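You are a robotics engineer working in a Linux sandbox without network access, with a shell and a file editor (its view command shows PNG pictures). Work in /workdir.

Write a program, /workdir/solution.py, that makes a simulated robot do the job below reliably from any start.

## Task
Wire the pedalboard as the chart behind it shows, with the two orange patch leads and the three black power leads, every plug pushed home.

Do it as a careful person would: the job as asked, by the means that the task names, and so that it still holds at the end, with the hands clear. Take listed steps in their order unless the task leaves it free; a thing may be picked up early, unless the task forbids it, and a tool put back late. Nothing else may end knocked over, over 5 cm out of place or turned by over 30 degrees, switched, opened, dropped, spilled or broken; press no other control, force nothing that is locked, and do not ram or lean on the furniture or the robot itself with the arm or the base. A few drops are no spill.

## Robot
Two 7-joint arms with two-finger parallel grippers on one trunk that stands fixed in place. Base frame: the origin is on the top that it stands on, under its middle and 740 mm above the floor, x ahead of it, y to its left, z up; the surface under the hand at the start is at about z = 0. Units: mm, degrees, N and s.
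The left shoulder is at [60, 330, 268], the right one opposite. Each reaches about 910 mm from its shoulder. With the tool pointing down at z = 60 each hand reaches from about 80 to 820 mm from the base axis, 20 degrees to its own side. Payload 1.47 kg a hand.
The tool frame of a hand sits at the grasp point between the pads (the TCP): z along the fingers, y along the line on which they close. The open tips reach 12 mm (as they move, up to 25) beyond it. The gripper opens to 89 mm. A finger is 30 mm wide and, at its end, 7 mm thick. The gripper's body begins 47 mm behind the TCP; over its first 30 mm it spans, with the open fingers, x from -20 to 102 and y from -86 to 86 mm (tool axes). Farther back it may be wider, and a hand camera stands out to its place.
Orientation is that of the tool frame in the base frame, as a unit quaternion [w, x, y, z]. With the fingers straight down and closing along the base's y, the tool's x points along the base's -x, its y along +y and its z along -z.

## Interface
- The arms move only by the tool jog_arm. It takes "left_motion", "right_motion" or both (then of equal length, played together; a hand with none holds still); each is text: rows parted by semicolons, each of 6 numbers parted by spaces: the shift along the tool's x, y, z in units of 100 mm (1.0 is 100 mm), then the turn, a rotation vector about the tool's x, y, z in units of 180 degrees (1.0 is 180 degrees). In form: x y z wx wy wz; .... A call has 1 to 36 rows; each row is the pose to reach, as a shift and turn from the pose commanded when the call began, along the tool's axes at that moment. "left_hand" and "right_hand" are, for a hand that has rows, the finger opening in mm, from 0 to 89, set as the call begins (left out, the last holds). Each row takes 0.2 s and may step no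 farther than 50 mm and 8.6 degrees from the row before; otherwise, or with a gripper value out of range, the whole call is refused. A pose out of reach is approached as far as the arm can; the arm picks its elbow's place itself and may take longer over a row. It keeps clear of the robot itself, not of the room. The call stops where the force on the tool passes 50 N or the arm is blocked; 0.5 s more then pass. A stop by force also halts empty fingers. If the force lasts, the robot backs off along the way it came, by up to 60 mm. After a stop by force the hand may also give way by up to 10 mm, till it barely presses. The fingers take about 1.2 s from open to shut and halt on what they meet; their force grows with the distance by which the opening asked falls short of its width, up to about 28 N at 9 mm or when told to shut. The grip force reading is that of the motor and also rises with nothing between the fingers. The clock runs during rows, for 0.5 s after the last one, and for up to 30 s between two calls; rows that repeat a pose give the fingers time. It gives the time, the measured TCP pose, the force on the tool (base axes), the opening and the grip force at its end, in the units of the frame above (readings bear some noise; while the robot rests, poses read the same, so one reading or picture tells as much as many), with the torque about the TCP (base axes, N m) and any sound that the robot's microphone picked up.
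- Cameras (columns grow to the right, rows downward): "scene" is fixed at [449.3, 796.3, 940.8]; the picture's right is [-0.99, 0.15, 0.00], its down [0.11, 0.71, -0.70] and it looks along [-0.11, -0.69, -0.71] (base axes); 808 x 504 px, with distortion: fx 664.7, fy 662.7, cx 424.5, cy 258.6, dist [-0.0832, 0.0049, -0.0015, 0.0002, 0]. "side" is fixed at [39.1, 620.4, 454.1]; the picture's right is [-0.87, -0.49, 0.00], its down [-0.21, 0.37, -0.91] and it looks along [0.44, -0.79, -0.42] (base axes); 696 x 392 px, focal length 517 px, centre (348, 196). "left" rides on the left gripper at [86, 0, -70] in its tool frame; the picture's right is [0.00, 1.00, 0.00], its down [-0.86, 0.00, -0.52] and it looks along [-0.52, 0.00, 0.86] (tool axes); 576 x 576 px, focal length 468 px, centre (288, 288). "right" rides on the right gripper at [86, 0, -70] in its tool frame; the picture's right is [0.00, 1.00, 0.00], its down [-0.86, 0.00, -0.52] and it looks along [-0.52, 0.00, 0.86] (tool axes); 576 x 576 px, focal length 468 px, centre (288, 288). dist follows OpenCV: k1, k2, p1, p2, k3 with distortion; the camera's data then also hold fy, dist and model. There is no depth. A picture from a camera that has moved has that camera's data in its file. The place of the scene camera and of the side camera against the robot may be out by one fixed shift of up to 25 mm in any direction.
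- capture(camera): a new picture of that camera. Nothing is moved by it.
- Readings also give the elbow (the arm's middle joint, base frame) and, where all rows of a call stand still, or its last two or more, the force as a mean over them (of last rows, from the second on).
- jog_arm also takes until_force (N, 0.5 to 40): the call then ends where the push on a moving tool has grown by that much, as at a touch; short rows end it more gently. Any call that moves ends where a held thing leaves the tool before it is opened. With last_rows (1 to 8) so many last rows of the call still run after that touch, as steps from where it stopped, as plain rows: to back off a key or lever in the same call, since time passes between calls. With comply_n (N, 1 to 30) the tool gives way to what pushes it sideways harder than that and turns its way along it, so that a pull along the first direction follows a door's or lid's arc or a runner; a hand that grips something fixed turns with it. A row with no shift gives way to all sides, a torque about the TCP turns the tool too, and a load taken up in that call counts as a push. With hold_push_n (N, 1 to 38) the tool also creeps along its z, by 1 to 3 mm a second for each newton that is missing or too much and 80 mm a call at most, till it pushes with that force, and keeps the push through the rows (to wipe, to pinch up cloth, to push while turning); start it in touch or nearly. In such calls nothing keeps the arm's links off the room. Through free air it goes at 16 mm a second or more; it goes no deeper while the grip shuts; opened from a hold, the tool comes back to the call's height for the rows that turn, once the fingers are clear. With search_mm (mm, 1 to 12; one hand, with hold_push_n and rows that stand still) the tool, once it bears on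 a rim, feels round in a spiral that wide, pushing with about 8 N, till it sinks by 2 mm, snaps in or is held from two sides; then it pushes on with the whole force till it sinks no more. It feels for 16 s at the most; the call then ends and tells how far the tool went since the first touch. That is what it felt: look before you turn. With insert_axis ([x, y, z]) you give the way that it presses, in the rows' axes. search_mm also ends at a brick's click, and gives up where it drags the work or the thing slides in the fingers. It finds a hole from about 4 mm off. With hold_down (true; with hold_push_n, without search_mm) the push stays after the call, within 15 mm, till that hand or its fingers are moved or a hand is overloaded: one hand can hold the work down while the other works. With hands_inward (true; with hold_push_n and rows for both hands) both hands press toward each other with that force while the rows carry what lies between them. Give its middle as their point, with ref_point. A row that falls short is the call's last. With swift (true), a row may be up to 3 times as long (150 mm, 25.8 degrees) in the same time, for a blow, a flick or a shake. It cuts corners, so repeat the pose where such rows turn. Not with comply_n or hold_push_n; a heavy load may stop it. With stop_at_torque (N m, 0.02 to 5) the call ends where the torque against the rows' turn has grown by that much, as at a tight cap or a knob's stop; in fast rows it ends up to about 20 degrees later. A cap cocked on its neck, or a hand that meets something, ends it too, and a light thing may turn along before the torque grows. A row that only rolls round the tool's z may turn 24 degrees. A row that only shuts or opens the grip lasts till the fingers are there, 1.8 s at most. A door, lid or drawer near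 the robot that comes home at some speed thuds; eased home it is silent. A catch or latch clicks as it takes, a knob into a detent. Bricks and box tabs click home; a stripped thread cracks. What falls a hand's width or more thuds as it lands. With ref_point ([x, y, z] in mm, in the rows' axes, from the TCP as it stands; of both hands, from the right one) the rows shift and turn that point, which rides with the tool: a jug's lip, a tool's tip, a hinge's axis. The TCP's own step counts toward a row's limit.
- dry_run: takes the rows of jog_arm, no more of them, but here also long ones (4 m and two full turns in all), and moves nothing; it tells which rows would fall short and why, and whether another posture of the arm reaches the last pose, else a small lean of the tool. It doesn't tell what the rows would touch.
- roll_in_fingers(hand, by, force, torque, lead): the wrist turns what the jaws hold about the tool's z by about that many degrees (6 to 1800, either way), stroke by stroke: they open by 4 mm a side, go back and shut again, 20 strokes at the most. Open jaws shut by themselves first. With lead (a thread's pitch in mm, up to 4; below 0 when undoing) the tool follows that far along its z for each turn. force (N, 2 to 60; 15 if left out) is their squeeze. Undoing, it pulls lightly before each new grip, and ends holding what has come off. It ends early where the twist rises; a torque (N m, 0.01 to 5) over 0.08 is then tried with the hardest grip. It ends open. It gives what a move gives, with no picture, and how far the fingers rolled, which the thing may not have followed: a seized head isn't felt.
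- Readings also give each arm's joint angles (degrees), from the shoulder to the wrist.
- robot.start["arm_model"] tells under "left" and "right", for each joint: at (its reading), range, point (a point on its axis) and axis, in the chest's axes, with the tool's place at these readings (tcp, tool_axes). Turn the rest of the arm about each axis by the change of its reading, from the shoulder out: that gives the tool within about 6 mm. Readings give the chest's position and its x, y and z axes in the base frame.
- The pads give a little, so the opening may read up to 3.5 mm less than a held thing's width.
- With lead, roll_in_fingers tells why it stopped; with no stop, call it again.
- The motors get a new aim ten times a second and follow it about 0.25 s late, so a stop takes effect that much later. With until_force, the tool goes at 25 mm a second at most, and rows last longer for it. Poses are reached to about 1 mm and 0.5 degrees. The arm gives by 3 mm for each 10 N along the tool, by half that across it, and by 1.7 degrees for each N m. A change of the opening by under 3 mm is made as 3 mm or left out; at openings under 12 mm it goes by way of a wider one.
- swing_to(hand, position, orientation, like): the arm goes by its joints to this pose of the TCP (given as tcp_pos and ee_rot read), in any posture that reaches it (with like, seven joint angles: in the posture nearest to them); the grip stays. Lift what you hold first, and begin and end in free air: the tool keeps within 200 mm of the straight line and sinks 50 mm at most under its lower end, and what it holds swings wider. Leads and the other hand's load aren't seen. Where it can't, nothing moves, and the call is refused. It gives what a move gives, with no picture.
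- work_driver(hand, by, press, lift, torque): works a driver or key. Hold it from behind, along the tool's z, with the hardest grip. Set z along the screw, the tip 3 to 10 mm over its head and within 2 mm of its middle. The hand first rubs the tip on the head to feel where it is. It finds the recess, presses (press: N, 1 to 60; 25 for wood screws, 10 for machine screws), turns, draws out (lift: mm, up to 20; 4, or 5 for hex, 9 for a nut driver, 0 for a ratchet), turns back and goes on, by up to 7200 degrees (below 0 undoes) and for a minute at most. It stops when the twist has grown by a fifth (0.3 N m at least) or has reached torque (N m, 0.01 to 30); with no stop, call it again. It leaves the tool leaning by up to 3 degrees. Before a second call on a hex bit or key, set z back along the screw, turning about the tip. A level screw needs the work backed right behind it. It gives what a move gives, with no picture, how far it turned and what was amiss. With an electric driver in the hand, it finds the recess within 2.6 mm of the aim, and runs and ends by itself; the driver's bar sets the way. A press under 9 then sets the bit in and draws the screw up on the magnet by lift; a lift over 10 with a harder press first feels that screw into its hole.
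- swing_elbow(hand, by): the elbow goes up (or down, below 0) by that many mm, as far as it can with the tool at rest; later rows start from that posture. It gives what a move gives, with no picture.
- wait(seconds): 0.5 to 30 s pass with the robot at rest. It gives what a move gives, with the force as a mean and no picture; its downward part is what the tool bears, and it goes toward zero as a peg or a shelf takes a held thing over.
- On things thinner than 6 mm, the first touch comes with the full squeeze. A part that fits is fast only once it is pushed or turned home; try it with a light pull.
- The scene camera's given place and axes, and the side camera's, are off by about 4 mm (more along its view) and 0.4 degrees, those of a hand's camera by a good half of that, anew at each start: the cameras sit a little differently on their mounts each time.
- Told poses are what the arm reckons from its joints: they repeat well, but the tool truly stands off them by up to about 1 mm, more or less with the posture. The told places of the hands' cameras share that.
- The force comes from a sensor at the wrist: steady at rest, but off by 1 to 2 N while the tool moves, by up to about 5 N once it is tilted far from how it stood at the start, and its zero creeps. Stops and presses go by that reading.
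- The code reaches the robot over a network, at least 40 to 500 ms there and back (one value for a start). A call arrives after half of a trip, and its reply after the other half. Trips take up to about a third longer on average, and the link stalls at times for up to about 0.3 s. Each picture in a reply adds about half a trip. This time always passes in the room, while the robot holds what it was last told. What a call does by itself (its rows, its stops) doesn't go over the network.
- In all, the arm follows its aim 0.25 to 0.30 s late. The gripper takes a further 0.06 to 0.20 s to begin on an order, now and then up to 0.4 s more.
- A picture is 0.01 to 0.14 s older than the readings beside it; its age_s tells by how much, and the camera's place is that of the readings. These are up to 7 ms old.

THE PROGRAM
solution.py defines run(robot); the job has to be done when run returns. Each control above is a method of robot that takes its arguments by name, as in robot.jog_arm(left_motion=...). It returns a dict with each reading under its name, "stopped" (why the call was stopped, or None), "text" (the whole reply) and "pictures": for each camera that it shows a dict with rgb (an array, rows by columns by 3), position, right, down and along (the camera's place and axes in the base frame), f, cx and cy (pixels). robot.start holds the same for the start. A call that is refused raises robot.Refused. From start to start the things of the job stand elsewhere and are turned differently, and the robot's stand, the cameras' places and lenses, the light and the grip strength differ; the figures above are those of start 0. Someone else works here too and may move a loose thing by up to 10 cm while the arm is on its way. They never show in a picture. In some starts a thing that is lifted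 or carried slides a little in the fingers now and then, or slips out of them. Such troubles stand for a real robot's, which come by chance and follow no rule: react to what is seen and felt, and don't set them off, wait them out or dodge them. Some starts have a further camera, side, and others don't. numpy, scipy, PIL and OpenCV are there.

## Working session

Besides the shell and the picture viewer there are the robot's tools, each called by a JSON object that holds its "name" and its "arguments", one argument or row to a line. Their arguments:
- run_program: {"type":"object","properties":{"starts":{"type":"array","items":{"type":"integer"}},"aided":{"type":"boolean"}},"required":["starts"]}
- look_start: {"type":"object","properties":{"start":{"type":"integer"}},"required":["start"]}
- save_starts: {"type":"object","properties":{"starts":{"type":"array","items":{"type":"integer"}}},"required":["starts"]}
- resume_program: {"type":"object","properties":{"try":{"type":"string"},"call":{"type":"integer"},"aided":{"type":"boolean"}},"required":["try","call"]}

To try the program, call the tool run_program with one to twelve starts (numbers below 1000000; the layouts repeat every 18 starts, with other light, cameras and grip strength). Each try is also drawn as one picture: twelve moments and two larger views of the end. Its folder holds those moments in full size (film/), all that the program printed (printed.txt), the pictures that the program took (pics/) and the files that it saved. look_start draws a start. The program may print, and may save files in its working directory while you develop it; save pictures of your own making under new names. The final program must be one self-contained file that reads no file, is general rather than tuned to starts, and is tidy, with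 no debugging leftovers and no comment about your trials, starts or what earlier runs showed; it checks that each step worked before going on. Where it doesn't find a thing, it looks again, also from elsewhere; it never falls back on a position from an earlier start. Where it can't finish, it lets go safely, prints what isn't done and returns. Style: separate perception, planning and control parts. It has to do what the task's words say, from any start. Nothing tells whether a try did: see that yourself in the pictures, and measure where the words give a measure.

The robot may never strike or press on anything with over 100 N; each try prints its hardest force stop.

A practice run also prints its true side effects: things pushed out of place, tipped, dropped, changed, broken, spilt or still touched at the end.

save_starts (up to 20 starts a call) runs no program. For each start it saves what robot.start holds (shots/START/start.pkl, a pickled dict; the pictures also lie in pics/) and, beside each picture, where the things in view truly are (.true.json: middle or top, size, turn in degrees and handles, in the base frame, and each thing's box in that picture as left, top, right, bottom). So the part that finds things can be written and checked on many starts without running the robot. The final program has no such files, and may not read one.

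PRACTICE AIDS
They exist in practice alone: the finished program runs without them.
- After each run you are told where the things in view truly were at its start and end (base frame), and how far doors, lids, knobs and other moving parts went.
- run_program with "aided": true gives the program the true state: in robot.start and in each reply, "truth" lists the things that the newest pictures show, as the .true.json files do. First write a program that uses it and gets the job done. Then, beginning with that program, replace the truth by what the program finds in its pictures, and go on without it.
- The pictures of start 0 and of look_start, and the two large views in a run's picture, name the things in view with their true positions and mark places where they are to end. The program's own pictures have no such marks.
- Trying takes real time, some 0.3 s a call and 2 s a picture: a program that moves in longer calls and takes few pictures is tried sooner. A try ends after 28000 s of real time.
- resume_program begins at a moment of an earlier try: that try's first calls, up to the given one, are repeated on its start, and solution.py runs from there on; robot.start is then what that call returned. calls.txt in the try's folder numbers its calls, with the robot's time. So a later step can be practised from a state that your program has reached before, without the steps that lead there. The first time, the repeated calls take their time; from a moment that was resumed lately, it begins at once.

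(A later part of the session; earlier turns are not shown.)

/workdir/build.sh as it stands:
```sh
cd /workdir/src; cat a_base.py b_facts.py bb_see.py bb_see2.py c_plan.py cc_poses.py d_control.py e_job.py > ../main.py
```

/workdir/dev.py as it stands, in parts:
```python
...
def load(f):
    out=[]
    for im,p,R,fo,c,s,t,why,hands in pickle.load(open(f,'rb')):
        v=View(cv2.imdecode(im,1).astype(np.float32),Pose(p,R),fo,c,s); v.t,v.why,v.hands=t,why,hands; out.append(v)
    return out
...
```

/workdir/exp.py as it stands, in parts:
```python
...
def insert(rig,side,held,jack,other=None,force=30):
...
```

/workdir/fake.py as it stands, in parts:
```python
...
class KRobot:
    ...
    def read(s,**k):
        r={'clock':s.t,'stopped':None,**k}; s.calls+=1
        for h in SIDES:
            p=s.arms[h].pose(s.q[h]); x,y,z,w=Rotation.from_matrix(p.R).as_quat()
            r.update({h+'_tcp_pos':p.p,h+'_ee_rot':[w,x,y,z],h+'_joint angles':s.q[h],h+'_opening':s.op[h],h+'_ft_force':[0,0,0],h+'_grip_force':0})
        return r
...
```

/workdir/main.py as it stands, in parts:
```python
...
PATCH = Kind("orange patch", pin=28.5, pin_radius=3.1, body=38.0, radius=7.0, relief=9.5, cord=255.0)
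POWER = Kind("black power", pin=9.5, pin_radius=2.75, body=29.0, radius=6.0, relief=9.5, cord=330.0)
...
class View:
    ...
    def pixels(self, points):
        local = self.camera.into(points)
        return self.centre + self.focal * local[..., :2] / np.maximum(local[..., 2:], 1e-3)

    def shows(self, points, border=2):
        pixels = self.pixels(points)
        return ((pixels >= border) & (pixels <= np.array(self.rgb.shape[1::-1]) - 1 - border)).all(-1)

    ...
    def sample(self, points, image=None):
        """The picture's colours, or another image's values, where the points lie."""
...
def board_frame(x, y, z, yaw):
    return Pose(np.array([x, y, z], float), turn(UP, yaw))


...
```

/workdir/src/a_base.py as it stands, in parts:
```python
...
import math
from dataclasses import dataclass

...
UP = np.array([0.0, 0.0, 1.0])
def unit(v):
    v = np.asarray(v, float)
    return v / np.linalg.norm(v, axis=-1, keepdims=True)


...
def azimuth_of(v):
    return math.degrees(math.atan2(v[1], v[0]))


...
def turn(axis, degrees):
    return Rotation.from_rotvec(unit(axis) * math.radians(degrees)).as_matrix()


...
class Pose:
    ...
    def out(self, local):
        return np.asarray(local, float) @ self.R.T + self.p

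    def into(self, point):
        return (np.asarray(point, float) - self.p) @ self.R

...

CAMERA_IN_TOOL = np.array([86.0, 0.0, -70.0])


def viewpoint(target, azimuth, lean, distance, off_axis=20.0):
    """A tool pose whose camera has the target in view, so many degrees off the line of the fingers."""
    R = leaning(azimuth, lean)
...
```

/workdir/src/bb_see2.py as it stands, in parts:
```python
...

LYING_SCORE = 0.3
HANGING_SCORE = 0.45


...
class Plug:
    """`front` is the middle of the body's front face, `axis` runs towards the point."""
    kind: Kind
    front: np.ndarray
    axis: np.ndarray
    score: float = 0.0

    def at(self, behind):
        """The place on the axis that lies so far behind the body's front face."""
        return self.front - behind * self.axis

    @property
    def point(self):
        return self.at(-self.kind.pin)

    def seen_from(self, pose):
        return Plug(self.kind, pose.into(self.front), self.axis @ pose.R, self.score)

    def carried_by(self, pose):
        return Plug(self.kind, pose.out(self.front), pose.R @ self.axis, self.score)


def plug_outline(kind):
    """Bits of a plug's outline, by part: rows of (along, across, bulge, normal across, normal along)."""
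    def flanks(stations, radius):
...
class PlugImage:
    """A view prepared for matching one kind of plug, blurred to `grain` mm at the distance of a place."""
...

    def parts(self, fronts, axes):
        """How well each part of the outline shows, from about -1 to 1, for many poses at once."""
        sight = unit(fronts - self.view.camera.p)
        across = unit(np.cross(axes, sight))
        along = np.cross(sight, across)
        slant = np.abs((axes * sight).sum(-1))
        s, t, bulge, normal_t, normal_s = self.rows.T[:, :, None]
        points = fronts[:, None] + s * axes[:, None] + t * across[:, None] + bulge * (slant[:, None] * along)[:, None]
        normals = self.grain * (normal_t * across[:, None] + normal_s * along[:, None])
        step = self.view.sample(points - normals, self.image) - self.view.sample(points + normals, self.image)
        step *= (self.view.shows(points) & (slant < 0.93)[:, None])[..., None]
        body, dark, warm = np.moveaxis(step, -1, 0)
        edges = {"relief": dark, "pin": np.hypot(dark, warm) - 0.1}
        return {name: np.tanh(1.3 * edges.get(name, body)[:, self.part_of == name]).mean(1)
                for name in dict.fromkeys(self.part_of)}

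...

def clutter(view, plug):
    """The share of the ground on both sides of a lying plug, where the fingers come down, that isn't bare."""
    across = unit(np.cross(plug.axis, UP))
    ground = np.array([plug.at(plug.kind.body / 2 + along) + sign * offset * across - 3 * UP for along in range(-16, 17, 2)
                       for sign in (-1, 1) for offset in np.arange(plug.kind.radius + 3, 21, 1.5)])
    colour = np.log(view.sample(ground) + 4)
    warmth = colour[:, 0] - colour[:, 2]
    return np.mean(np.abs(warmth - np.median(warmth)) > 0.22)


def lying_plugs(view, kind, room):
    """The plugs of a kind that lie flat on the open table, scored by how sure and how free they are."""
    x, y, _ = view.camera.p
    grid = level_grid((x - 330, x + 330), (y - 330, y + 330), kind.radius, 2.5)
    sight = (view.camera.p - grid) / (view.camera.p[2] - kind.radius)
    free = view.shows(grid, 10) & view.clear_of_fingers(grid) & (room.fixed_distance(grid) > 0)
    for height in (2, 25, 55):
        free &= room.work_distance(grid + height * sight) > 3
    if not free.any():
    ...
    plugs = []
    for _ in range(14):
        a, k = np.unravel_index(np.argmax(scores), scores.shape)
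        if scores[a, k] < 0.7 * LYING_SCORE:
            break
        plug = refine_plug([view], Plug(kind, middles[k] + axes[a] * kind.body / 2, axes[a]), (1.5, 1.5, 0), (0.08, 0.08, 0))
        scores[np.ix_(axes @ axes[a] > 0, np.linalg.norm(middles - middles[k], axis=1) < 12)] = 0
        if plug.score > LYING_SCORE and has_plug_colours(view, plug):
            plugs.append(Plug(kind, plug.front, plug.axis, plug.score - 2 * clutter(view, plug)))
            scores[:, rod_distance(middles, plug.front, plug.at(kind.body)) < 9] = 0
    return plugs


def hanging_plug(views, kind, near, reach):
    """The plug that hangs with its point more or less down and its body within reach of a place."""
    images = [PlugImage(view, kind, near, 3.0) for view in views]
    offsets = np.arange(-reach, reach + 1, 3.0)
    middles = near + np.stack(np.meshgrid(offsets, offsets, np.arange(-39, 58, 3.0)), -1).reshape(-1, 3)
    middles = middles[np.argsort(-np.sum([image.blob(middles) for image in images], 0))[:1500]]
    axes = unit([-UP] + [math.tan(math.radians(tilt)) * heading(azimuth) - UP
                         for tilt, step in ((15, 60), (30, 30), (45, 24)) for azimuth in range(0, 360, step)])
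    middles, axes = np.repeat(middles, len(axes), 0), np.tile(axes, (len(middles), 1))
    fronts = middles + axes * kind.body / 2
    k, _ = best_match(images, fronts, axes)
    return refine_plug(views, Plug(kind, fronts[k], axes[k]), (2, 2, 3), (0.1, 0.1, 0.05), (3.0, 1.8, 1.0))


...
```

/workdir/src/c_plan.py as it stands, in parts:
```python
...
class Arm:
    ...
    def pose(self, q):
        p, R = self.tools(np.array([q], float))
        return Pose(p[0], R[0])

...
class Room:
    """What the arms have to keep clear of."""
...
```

View /workdir/shots/6/pics/000_scene.png

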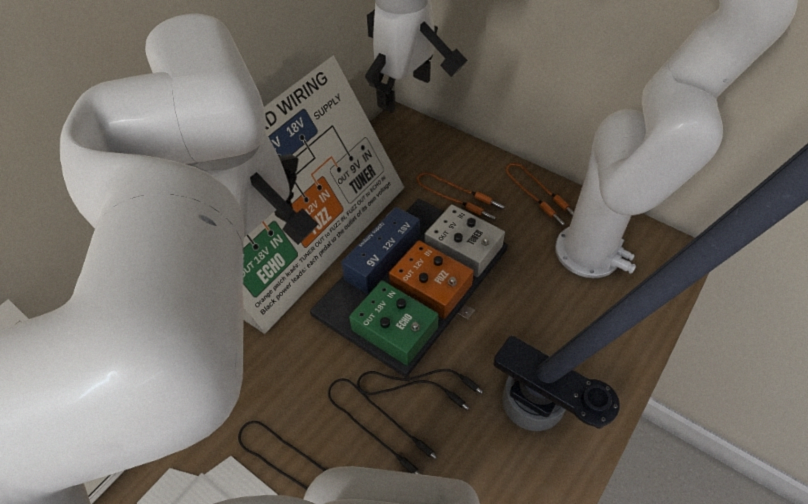

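```bash
cd /workdir && python3 - <<'E'
p='src/bb_see2.py'; s=open(p).read()
s=s.replace('''    """`front` is the middle of the body's front face, `axis` runs towards the point."""
    kind: Kind
    front: np.ndarray
    axis: np.ndarray
    score: float = 0.0
''','''    """`front` is the middle of the body's front face, `axis` runs towards the point.

    A place on a cord is given as a plug whose rear end lies there, `down_cord` mm from the real one's.
    """
    kind: Kind
    front: np.ndarray
    axis: np.ndarray
    score: float = 0.0
    down_cord: float = 0.0
''')
s=s.replace('''    def seen_from(self, pose):
        return Plug(self.kind, pose.into(self.front), self.axis @ pose.R, self.score)

    def carried_by(self, pose):
        return Plug(self.kind, pose.out(self.front), pose.R @ self.axis, self.score)
''','''    @property
    def rear(self):
        return self.at(self.kind.body + self.kind.relief)

    def with_rear(self, rear, axis, **changes):
        return replace(self, front=rear + (self.kind.body + self.kind.relief) * axis, axis=axis, **changes)

    def seen_from(self, pose):
        return replace(self, front=pose.into(self.front), axis=self.axis @ pose.R)

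    def carried_by(self, pose):
        return replace(self, front=pose.out(self.front), axis=pose.R @ self.axis)
''')
s=s.replace('''    def parts(self, fronts, axes):''','''    def cord(self, points, directions):
        """How much the picture looks like a cord that lies on the table under the points, from about -1 to 1."""
        ground, aside = points * (1, 1, 0) + 2 * UP, 4.5 * np.cross(directions, UP)
        on, left, right = (self.view.sample(ground + shift, self.image)[..., 0] for shift in (0, aside, -aside))
        return np.tanh(2 * (on - (left + right) / 2)) * self.view.shows(ground)

    def parts(self, fronts, axes):''')
s=s.replace('''def hanging_plug(''','''def trace_cord(view, plug, length, step=4.0):
    """Points a step apart along the cord that leaves a lying plug, as far as it shows."""
    image = PlugImage(view, plug.kind, plug.rear, 1.3)
    bends = np.radians(np.arange(-20, 21, 4))
    paths, angles, totals = plug.rear[None, None], np.radians([azimuth_of(-plug.axis)]), np.zeros(1)
    for _ in range(round(length / step)):
        parents, options = np.divmod(np.arange(len(paths) * len(bends)), len(bends))
        angles = angles[parents] + bends[options]
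        directions = np.column_stack([np.cos(angles), np.sin(angles), 0 * angles])
        ends = paths[parents, -1] + step * directions
        totals = totals[parents] + image.cord(ends, directions) - 2.5 * bends[options] ** 2
        order = np.argsort(-totals)
        states = np.round(np.column_stack([ends[:, :2], 8 * angles]))[order]
        best = order[np.sort(np.unique(states, axis=0, return_index=True)[1])[:120]]
        paths, angles, totals = np.concatenate([paths[parents[best]], ends[best, None]], 1), angles[best], totals[best]
    path = paths[0]
    faint = ndimage.uniform_filter1d(image.cord(path, unit(np.gradient(path, axis=0))), 4) < CORD_SCORE
    return path[:4 + int(np.argmax(np.append(faint[4:], True)))]


def cord_places(view, plug, step=4.0):
    """Places along the near half of a lying plug's cord where it runs straight enough to be pinched."""
    path = trace_cord(view, plug, plug.kind.cord / 2, step)
    places = []
    for k in range(6, len(path) - 3, 4):
        middle = path[k - 3:k + 4].mean(0)
        if np.linalg.norm(middle - path[k]) < 2:
            place = plug.with_rear(middle, unit(path[k - 3] - path[k + 3]), down_cord=k * step)
            places.append(replace(place, score=plug.score - clutter(view, middle, place.axis, 6) - k * step / 1000))
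    return places


def refine_cord_place(view, place):
    """Fits a place on a cord to a view from near by."""
    image = PlugImage(view, place.kind, place.rear, 1.3)
    options = [(place.rear + offset * np.cross(place.axis, UP), turn(UP, degrees) @ place.axis)
               for offset in np.arange(-6, 6.1, 0.5) for degrees in range(-15, 16, 3)]
    middles, axes = map(np.array, zip(*options))
    scores = np.mean([image.cord(middles + along * axes, axes) for along in range(-10, 11, 2)], 0)
    k = np.argmax(scores)
    return place.with_rear(middles[k], axes[k], score=scores[k])


def hanging_plug(''')
old=s[s.index('def clutter('):s.index('def lying_plugs(')]
s=s.replace(old,'''def clutter(view, middle, axis, beyond):
    """The share of the ground on both sides of a lying thing, where the fingers come down, that isn't bare."""
    across = unit(np.cross(axis, UP))
    ground = np.array([middle + along * axis + sign * offset * across - 3 * UP for along in range(-16, 17, 2)
                       for sign in (-1, 1) for offset in np.arange(beyond, 21, 1.5)])
    colour = np.log(view.sample(ground) + 4)
    warmth = colour[:, 0] - colour[:, 2]
    return np.mean(np.abs(warmth - np.median(warmth)) > 0.22)


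''')
s=s.replace('''            plugs.append(Plug(kind, plug.front, plug.axis, plug.score - 2 * clutter(view, plug)))''','''            plugs.append(replace(plug, score=plug.score - 2 * clutter(view, plug.at(kind.body / 2), plug.axis, kind.radius + 3)))''')
s=s.replace('''LYING_SCORE = 0.3
''','''LYING_SCORE = 0.3
CORD_SCORE = 0.25
''')
open(p,'w').write(s)
p='src/a_base.py'; s=open(p).read()
s=s.replace('from dataclasses import dataclass','from dataclasses import dataclass, replace').replace('\n\n\n\nCAMERA_IN_TOOL','\n\n\nCAMERA_IN_TOOL')
open(p,'w').write(s)
E
sh build.sh
cat > tmp/tc.py <<'E'
import sys; sys.path.insert(0,'/workdir')
from dev import *
cases=[('017_start0',(399.3,-130),[6,24,36,52]),('017_start1',(398,-80),[6,26,40,54]),('017_start5',(283,-185),[8,28,40,54])]
ims=[]
for run,(x,y),idx in cases:
    V=load(f'runs/{run}/views.pkl'); room=Room(y-408,board_frame(x,y,64.3,0))
    for i,kind in zip(idx,(PATCH,POWER,PATCH,POWER)):
        v=V[i]; im=(255*(v.rgb/255)**0.7).astype(np.uint8)[:,:,::-1].copy()
        for p in lying_plugs(v,kind,room):
            t=time.time(); path=trace_cord(v,p,kind.cord/2); pl=cord_places(v,p)
            sc=PlugImage(v,kind,p.rear,1.3).cord(path,unit(np.gradient(path,axis=0)))
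            print(run,i,p.front,len(path),f'{np.median(sc):.2f} {time.time()-t:.2f}',[(c.down_cord,round(c.score,2),round(refine_cord_place(v,c).score,2)) for c in pl])
            for q in v.pixels(path*(1,1,0)+2*UP): cv2.circle(im,tuple(int(round(a)) for a in q),1,(0,255,0),-1)
            for c in pl: cv2.circle(im,tuple(int(round(a)) for a in v.pixels(c.rear*(1,1,0)+2*UP)),4,(255,0,0),1)
        ims.append(im[:450])
cv2.imwrite('tmp/tc.png',np.vstack([np.hstack(ims[k:k+4]) for k in range(0,12,4)]))
E
python3 tmp/tc.py
```

```text
017_start0 6 [ 274.1 -394.8    7. ] 33 0.96 0.17 [(24.0, np.float64(0.58), np.float32(0.97)), (40.0, np.float64(0.57), np.float32(0.97)), (56.0, np.float64(0.55), np.float32(0.96)), (72.0, np.float64(0.54), np.float32(0.96)), (88.0, np.float64(0.52), np.float32(0.97)), (104.0, np.float64(0.48), np.float32(0.94))]
017_start0 6 [ 271.4 -358.6    7. ] 33 0.95 0.17 [(24.0, np.float64(0.53), np.float32(0.96)), (40.0, np.float64(0.51), np.float32(0.96)), (56.0, np.float64(0.5), np.float32(0.96)), (72.0, np.float64(0.48), np.float32(0.96)), (88.0, np.float64(0.47), np.float32(0.96)), (104.0, np.float64(0.44), np.float32(0.94))]
017_start0 6 [ 175.4 -268.5    7. ] 33 0.96 0.18 [(24.0, np.float64(0.44), np.float32(0.96)), (40.0, np.float64(0.42), np.float32(0.96)), (56.0, np.float64(0.32), np.float32(0.97)), (72.0, np.float64(0.22), np.float32(0.95)), (88.0, np.float64(0.18), np.float32(0.91)), (104.0, np.float64(0.11), np.float32(0.89))]
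017_start0 6 [ 173.6 -304.5    7. ] 33 0.96 0.18 [(24.0, np.float64(0.41), np.float32(0.97)), (40.0, np.float64(0.39), np.float32(0.97)), (56.0, np.float64(0.38), np.float32(0.96)), (72.0, np.float64(0.34), np.float32(0.96)), (88.0, np.float64(0.3), np.float32(0.96)), (104.0, np.float64(0.3), np.float32(0.94))]
017_start0 24 [356.9 231.5   6. ] 6 0.98 0.20 []
017_start0 24 [275.8 181.1   6. ] 42 0.98 0.22 [(24.0, np.float64(0.53), np.float32(0.98)), (40.0, np.float64(0.51), np.float32(0.95)), (56.0, np.float64(0.49), np.float32(0.95)), (72.0, np.float64(0.47), np.float32(0.98)), (88.0, np.float64(0.51), np.float32(0.99)), (104.0, np.float64(0.5), np.float32(0.99)), (120.0, np.float64(0.48), np.float32(0.98)), (136.0, np.float64(0.47), np.float32(0.98)), (152.0, np.float64(0.44), np.float32(0.98))]
017_start0 24 [174.2  49.9   6. ] 42 0.95 0.22 [(24.0, np.float64(0.54), np.float32(0.96)), (40.0, np.float64(0.52), np.float32(0.95)), (56.0, np.float64(0.42), np.float32(0.95)), (72.0, np.float64(0.34), np.float32(0.91)), (88.0, np.float64(0.36), np.float32(0.91)), (104.0, np.float64(0.4), np.float32(0.95)), (120.0, np.float64(0.44), np.float32(0.97)), (136.0, np.float64(0.37), np.float32(0.96)), (152.0, np.float64(0.33), np.float32(0.91))]
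017_start0 24 [353.6 195.5   6. ] 9 0.98 0.20 []
017_start0 24 [239.5 123.6   6. ] 42 0.97 0.20 [(24.0, np.float64(0.43), np.float32(0.94)), (40.0, np.float64(0.45), np.float32(0.97)), (56.0, np.float64(0.4), np.float32(0.96)), (72.0, np.float64(0.35), np.float32(0.91)), (88.0, np.float64(0.37), np.float32(0.96)), (104.0, np.float64(0.34), np.float32(0.98)), (120.0, np.float64(0.38), np.float32(0.99)), (136.0, np.float64(0.36), np.float32(0.99)), (152.0, np.float64(0.35), np.float32(0.98))]
017_start0 24 [189.   17.9   6. ] 42 0.96 0.21 [(24.0, np.float64(0.57), np.float32(0.96)), (40.0, np.float64(0.55), np.float32(0.96)), (56.0, np.float64(0.53), np.float32(0.96)), (72.0, np.float64(0.52), np.float32(0.95)), (88.0, np.float64(0.5), np.float32(0.96)), (104.0, np.float64(0.44), np.float32(0.95)), (120.0, np.float64(0.38), np.float32(0.9)), (136.0, np.float64(0.4), np.float32(0.92)), (152.0, np.float64(0.43), np.float32(0.94))]
017_start0 36 [ 175.5 -268.5    7. ] 33 0.95 0.18 [(24.0, np.float64(0.42), np.float32(0.97)), (40.0, np.float64(0.41), np.float32(0.97)), (56.0, np.float64(0.32), np.float32(0.96)), (72.0, np.float64(0.23), np.float32(0.95)), (88.0, np.float64(0.19), np.float32(0.94)), (104.0, np.float64(0.08), np.float32(0.9))]
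017_start0 36 [ 173.8 -305.2    7. ] 33 0.96 0.19 [(24.0, np.float64(0.37), np.float32(0.97)), (40.0, np.float64(0.35), np.float32(0.97)), (56.0, np.float64(0.34), np.float32(0.97)), (72.0, np.float64(0.32), np.float32(0.96)), (88.0, np.float64(0.3), np.float32(0.96)), (104.0, np.float64(0.26), np.float32(0.93))]
017_start0 52 [357.2 231.9   6. ] 7 0.99 0.21 []
017_start0 52 [276.1 181.9   6. ] 42 0.98 0.21 [(24.0, np.float64(0.59), np.float32(0.98)), (40.0, np.float64(0.57), np.float32(0.98)), (56.0, np.float64(0.56), np.float32(0.99)), (72.0, np.float64(0.54), np.float32(0.98)), (88.0, np.float64(0.53), np.float32(0.99)), (104.0, np.float64(0.51), np.float32(0.98)), (120.0, np.float64(0.49), np.float32(0.98)), (136.0, np.float64(0.48), np.float32(0.98)), (152.0, np.float64(0.46), np.float32(0.98))]
017_start0 52 [240.4 123.8   6. ] 42 0.97 0.22 [(24.0, np.float64(0.56), np.float32(0.97)), (40.0, np.float64(0.55), np.float32(0.97)), (56.0, np.float64(0.53), np.float32(0.97)), (72.0, np.float64(0.52), np.float32(0.98)), (88.0, np.float64(0.5), np.float32(0.98)), (104.0, np.float64(0.48), np.float32(0.98)), (120.0, np.float64(0.46), np.float32(0.98)), (136.0, np.float64(0.33), np.float32(0.97)), (152.0, np.float64(0.21), np.float32(0.92))]
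017_start0 52 [354. 196.   6.] 10 0.97 0.21 [(24.0, np.float64(0.54), np.float32(0.86))]
017_start1 6 [ 268.1 -306.2    7. ] 33 0.95 0.17 [(24.0, np.float64(0.6), np.float32(0.96)), (40.0, np.float64(0.55), np.float32(0.97)), (56.0, np.float64(0.41), np.float32(0.96)), (72.0, np.float64(0.39), np.float32(0.87)), (88.0, np.float64(0.37), np.float32(0.82)), (104.0, np.float64(0.3), np.float32(0.89))]
017_start1 6 [ 272.5 -270.1    7. ] 33 0.95 0.15 [(24.0, np.float64(0.45), np.float32(0.95)), (40.0, np.float64(0.44), np.float32(0.95)), (56.0, np.float64(0.43), np.float32(0.95)), (72.0, np.float64(0.41), np.float32(0.95)), (88.0, np.float64(0.4), np.float32(0.95)), (104.0, np.float64(0.32), np.float32(0.94))]
017_start1 6 [ 313.7 -366.9    7. ] 33 0.95 0.18 [(24.0, np.float64(0.42), np.float32(0.96)), (40.0, np.float64(0.42), np.float32(0.87)), (56.0, np.float64(0.39), np.float32(0.87)), (72.0, np.float64(0.28), np.float32(0.94)), (88.0, np.float64(0.31), np.float32(0.8)), (104.0, np.float64(0.41), np.float32(0.94))]
017_start1 6 [ 324.6 -403.1    7. ] 33 0.96 0.16 [(24.0, np.float64(0.62), np.float32(0.97)), (40.0, np.float64(0.6), np.float32(0.97)), (56.0, np.float64(0.59), np.float32(0.97)), (72.0, np.float64(0.57), np.float32(0.97)), (88.0, np.float64(0.55), np.float32(0.97)), (104.0, np.float64(0.44), np.float32(0.82))]
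017_start1 26 [178.7 279.    6. ] 18 0.98 0.19 [(24.0, np.float64(0.45), np.float32(0.98)), (40.0, np.float64(0.44), np.float32(0.98)), (56.0, np.float64(0.3), np.float32(0.68))]
017_start1 26 [191.8 245.5   6. ] 42 0.98 0.20 [(24.0, np.float64(0.46), np.float32(0.98)), (40.0, np.float64(0.45), np.float32(0.98)), (56.0, np.float64(0.43), np.float32(0.98)), (72.0, np.float64(0.41), np.float32(0.98)), (88.0, np.float64(0.4), np.float32(0.99)), (104.0, np.float64(0.38), np.float32(0.99)), (120.0, np.float64(0.37), np.float32(0.99)), (136.0, np.float64(0.35), np.float32(0.97)), (152.0, np.float64(0.33), np.float32(0.96))]
017_start1 26 [293.3 215.6   6. ] 24 0.97 0.20 [(24.0, np.float64(0.51), np.float32(0.97)), (40.0, np.float64(0.5), np.float32(0.98)), (56.0, np.float64(0.48), np.float32(0.98)), (72.0, np.float64(0.47), np.float32(0.98))]
017_start1 26 [235.5  84.7   6. ] 42 0.96 0.20 [(24.0, np.float64(0.54), np.float32(0.95)), (40.0, np.float64(0.52), np.float32(0.95)), (56.0, np.float64(0.51), np.float32(0.95)), (72.0, np.float64(0.49), np.float32(0.96)), (88.0, np.float64(0.47), np.float32(0.96)), (104.0, np.float64(0.46), np.float32(0.96)), (120.0, np.float64(0.44), np.float32(0.96)), (136.0, np.float64(0.42), np.float32(0.96)), (152.0, np.float64(0.38), np.float32(0.92))]
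017_start1 26 [213.9 113.2   6. ] 42 0.92 0.20 [(24.0, np.float64(0.52), np.float32(0.95)), (40.0, np.float64(0.5), np.float32(0.96)), (56.0, np.float64(0.42), np.float32(0.95)), (72.0, np.float64(0.25), np.float32(0.87)), (88.0, np.float64(0.15), np.float32(0.84)), (104.0, np.float64(0.24), np.float32(0.86)), (120.0, np.float64(0.33), np.float32(0.88)), (136.0, np.float64(0.38), np.float32(0.94)), (152.0, np.float64(0.34), np.float32(0.92))]
017_start1 40 [ 263.3 -297.5    7. ] 33 0.96 0.15 [(24.0, np.float64(0.61), np.float32(0.96)), (40.0, np.float64(0.6), np.float32(0.97)), (56.0, np.float64(0.58), np.float32(0.96)), (72.0, np.float64(0.56), np.float32(0.96)), (88.0, np.float64(0.55), np.float32(0.96)), (104.0, np.float64(0.52), np.float32(0.95))]
017_start1 40 [ 278.1 -273.2    7. ] 33 0.96 0.19 [(24.0, np.float64(0.43), np.float32(0.96)), (40.0, np.float64(0.42), np.float32(0.96)), (56.0, np.float64(0.4), np.float32(0.96)), (72.0, np.float64(0.38), np.float32(0.96)), (88.0, np.float64(0.37), np.float32(0.96)), (104.0, np.float64(0.34), np.float32(0.95))]
017_start1 54 [179.2 278.9   6. ] 18 0.98 0.18 [(24.0, np.float64(0.46), np.float32(0.98)), (40.0, np.float64(0.44), np.float32(0.98)), (56.0, np.float64(0.32), np.float32(0.69))]
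017_start1 54 [192.1 245.3   6. ] 42 0.98 0.20 [(24.0, np.float64(0.47), np.float32(0.98)), (40.0, np.float64(0.45), np.float32(0.98)), (56.0, np.float64(0.44), np.float32(0.98)), (72.0, np.float64(0.42), np.float32(0.98)), (88.0, np.float64(0.41), np.float32(0.99)), (104.0, np.float64(0.39), np.float32(0.99)), (120.0, np.float64(0.37), np.float32(0.99)), (136.0, np.float64(0.36), np.float32(0.97)), (152.0, np.float64(0.34), np.float32(0.96))]
017_start1 54 [293.5 215.5   6. ] 24 0.98 0.18 [(24.0, np.float64(0.52), np.float32(0.97)), (40.0, np.float64(0.5), np.float32(0.98)), (56.0, np.float64(0.48), np.float32(0.98)), (72.0, np.float64(0.47), np.float32(0.98))]
017_start1 54 [302.2 180.8   6. ] 24 0.97 0.16 [(24.0, np.float64(0.51), np.float32(0.97)), (40.0, np.float64(0.49), np.float32(0.97)), (56.0, np.float64(0.47), np.float32(0.97)), (72.0, np.float64(0.46), np.float32(0.97))]
017_start5 8 [ 317.5 -469.6    7. ] 6 0.93 0.16 []
017_start5 8 [ 306.4 -503.9    7. ] 7 0.94 0.16 []
017_start5 8 [ 164.1 -403.4    7. ] 33 0.94 0.17 [(24.0, np.float64(0.46), np.float32(0.94)), (40.0, np.float64(0.45), np.float32(0.94)), (56.0, np.float64(0.43), np.float32(0.94)), (72.0, np.float64(0.41), np.float32(0.94)), (88.0, np.float64(0.33), np.float32(0.95)), (104.0, np.float64(0.11), np.float32(0.94))]
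017_start5 8 [ 176.8 -369.8    7. ] 33 0.93 0.16 [(24.0, np.float64(0.3), np.float32(0.92)), (40.0, np.float64(0.29), np.float32(0.93)), (56.0, np.float64(0.27), np.float32(0.93)), (72.0, np.float64(0.26), np.float32(0.93)), (88.0, np.float64(0.24), np.float32(0.93)), (104.0, np.float64(0.2), np.float32(0.92))]
017_start5 28 [289.5 193.5   6. ] 14 0.98 0.18 [(24.0, np.float64(0.55), np.float32(0.98)), (40.0, np.float64(0.54), np.float32(0.99))]
017_start5 28 [184.6 103.8   6. ] 42 0.97 0.18 [(24.0, np.float64(0.55), np.float32(0.96)), (40.0, np.float64(0.53), np.float32(0.96)), (56.0, np.float64(0.51), np.float32(0.97)), (72.0, np.float64(0.5), np.float32(0.96)), (88.0, np.float64(0.48), np.float32(0.97)), (104.0, np.float64(0.47), np.float32(0.97)), (120.0, np.float64(0.45), np.float32(0.97)), (136.0, np.float64(0.43), np.float32(0.98)), (152.0, np.float64(0.41), np.float32(0.97))]
017_start5 28 [298.5 158.9   6. ] 14 0.97 0.18 [(24.0, np.float64(0.52), np.float32(0.98)), (40.0, np.float64(0.5), np.float32(0.89))]
017_start5 28 [115.4  55.7   6. ] 42 0.95 0.18 [(24.0, np.float64(0.47), np.float32(0.94)), (40.0, np.float64(0.31), np.float32(0.92)), (56.0, np.float64(0.27), np.float32(0.93)), (72.0, np.float64(0.36), np.float32(0.95)), (88.0, np.float64(0.47), np.float32(0.95)), (104.0, np.float64(0.48), np.float32(0.95)), (120.0, np.float64(0.47), np.float32(0.96)), (136.0, np.float64(0.45), np.float32(0.96)), (152.0, np.float64(0.43), np.float32(0.95))]
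017_start5 28 [114.3  19.5   6. ] 42 0.94 0.18 [(24.0, np.float64(0.54), np.float32(0.94)), (40.0, np.float64(0.52), np.float32(0.94)), (56.0, np.float64(0.5), np.float32(0.94)), (72.0, np.float64(0.49), np.float32(0.94)), (88.0, np.float64(0.47), np.float32(0.94)), (104.0, np.float64(0.46), np.float32(0.94)), (120.0, np.float64(0.44), np.float32(0.95)), (136.0, np.float64(0.42), np.float32(0.95)), (152.0, np.float64(0.39), np.float32(0.9))]
017_start5 28 [190.2  68.2   6. ] 42 0.95 0.19 [(24.0, np.float64(0.36), np.float32(0.96)), (40.0, np.float64(0.35), np.float32(0.96)), (56.0, np.float64(0.34), np.float32(0.96)), (72.0, np.float64(0.32), np.float32(0.96)), (88.0, np.float64(0.3), np.float32(0.97)), (104.0, np.float64(0.29), np.float32(0.97)), (120.0, np.float64(0.27), np.float32(0.96)), (136.0, np.float64(0.26), np.float32(0.96)), (152.0, np.float64(0.22), np.float32(0.91))]
017_start5 40 [ 177.  -369.8    7. ] 33 0.93 0.18 [(24.0, np.float64(0.32), np.float32(0.92)), (40.0, np.float64(0.31), np.float32(0.93)), (56.0, np.float64(0.29), np.float32(0.93)), (72.0, np.float64(0.27), np.float32(0.93)), (88.0, np.float64(0.26), np.float32(0.93)), (104.0, np.float64(0.22), np.float32(0.91))]
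017_start5 40 [ 164.2 -403.4    7. ] 33 0.94 0.15 [(24.0, np.float64(0.5), np.float32(0.93)), (40.0, np.float64(0.49), np.float32(0.94)), (56.0, np.float64(0.47), np.float32(0.94)), (72.0, np.float64(0.46), np.float32(0.94)), (88.0, np.float64(0.44), np.float32(0.94)), (104.0, np.float64(0.41), np.float32(0.92))]
017_start5 54 [288.9 194.5   6. ] 14 0.98 0.18 [(24.0, np.float64(0.55), np.float32(0.98)), (40.0, np.float64(0.53), np.float32(0.99))]
017_start5 54 [184.  104.5   6. ] 42 0.97 0.23 [(24.0, np.float64(0.56), np.float32(0.96)), (40.0, np.float64(0.54), np.float32(0.96)), (56.0, np.float64(0.53), np.float32(0.96)), (72.0, np.float64(0.51), np.float32(0.96)), (88.0, np.float64(0.49), np.float32(0.97)), (104.0, np.float64(0.48), np.float32(0.97)), (120.0, np.float64(0.46), np.float32(0.97)), (136.0, np.float64(0.45), np.float32(0.98)), (152.0, np.float64(0.42), np.float32(0.97))]
017_start5 54 [189.6  68.9   6. ] 42 0.96 0.19 [(24.0, np.float64(0.54), np.float32(0.95)), (40.0, np.float64(0.53), np.float32(0.96)), (56.0, np.float64(0.51), np.float32(0.96)), (72.0, np.float64(0.5), np.float32(0.97)), (88.0, np.float64(0.48), np.float32(0.96)), (104.0, np.float64(0.46), np.float32(0.97)), (120.0, np.float64(0.45), np.float32(0.97)), (136.0, np.float64(0.43), np.float32(0.96)), (152.0, np.float64(0.4), np.float32(0.92))]
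017_start5 54 [298.  159.6   6. ] 14 0.98 0.18 [(24.0, np.float64(0.53), np.float32(0.98)), (40.0, np.float64(0.51), np.float32(0.89))]
```

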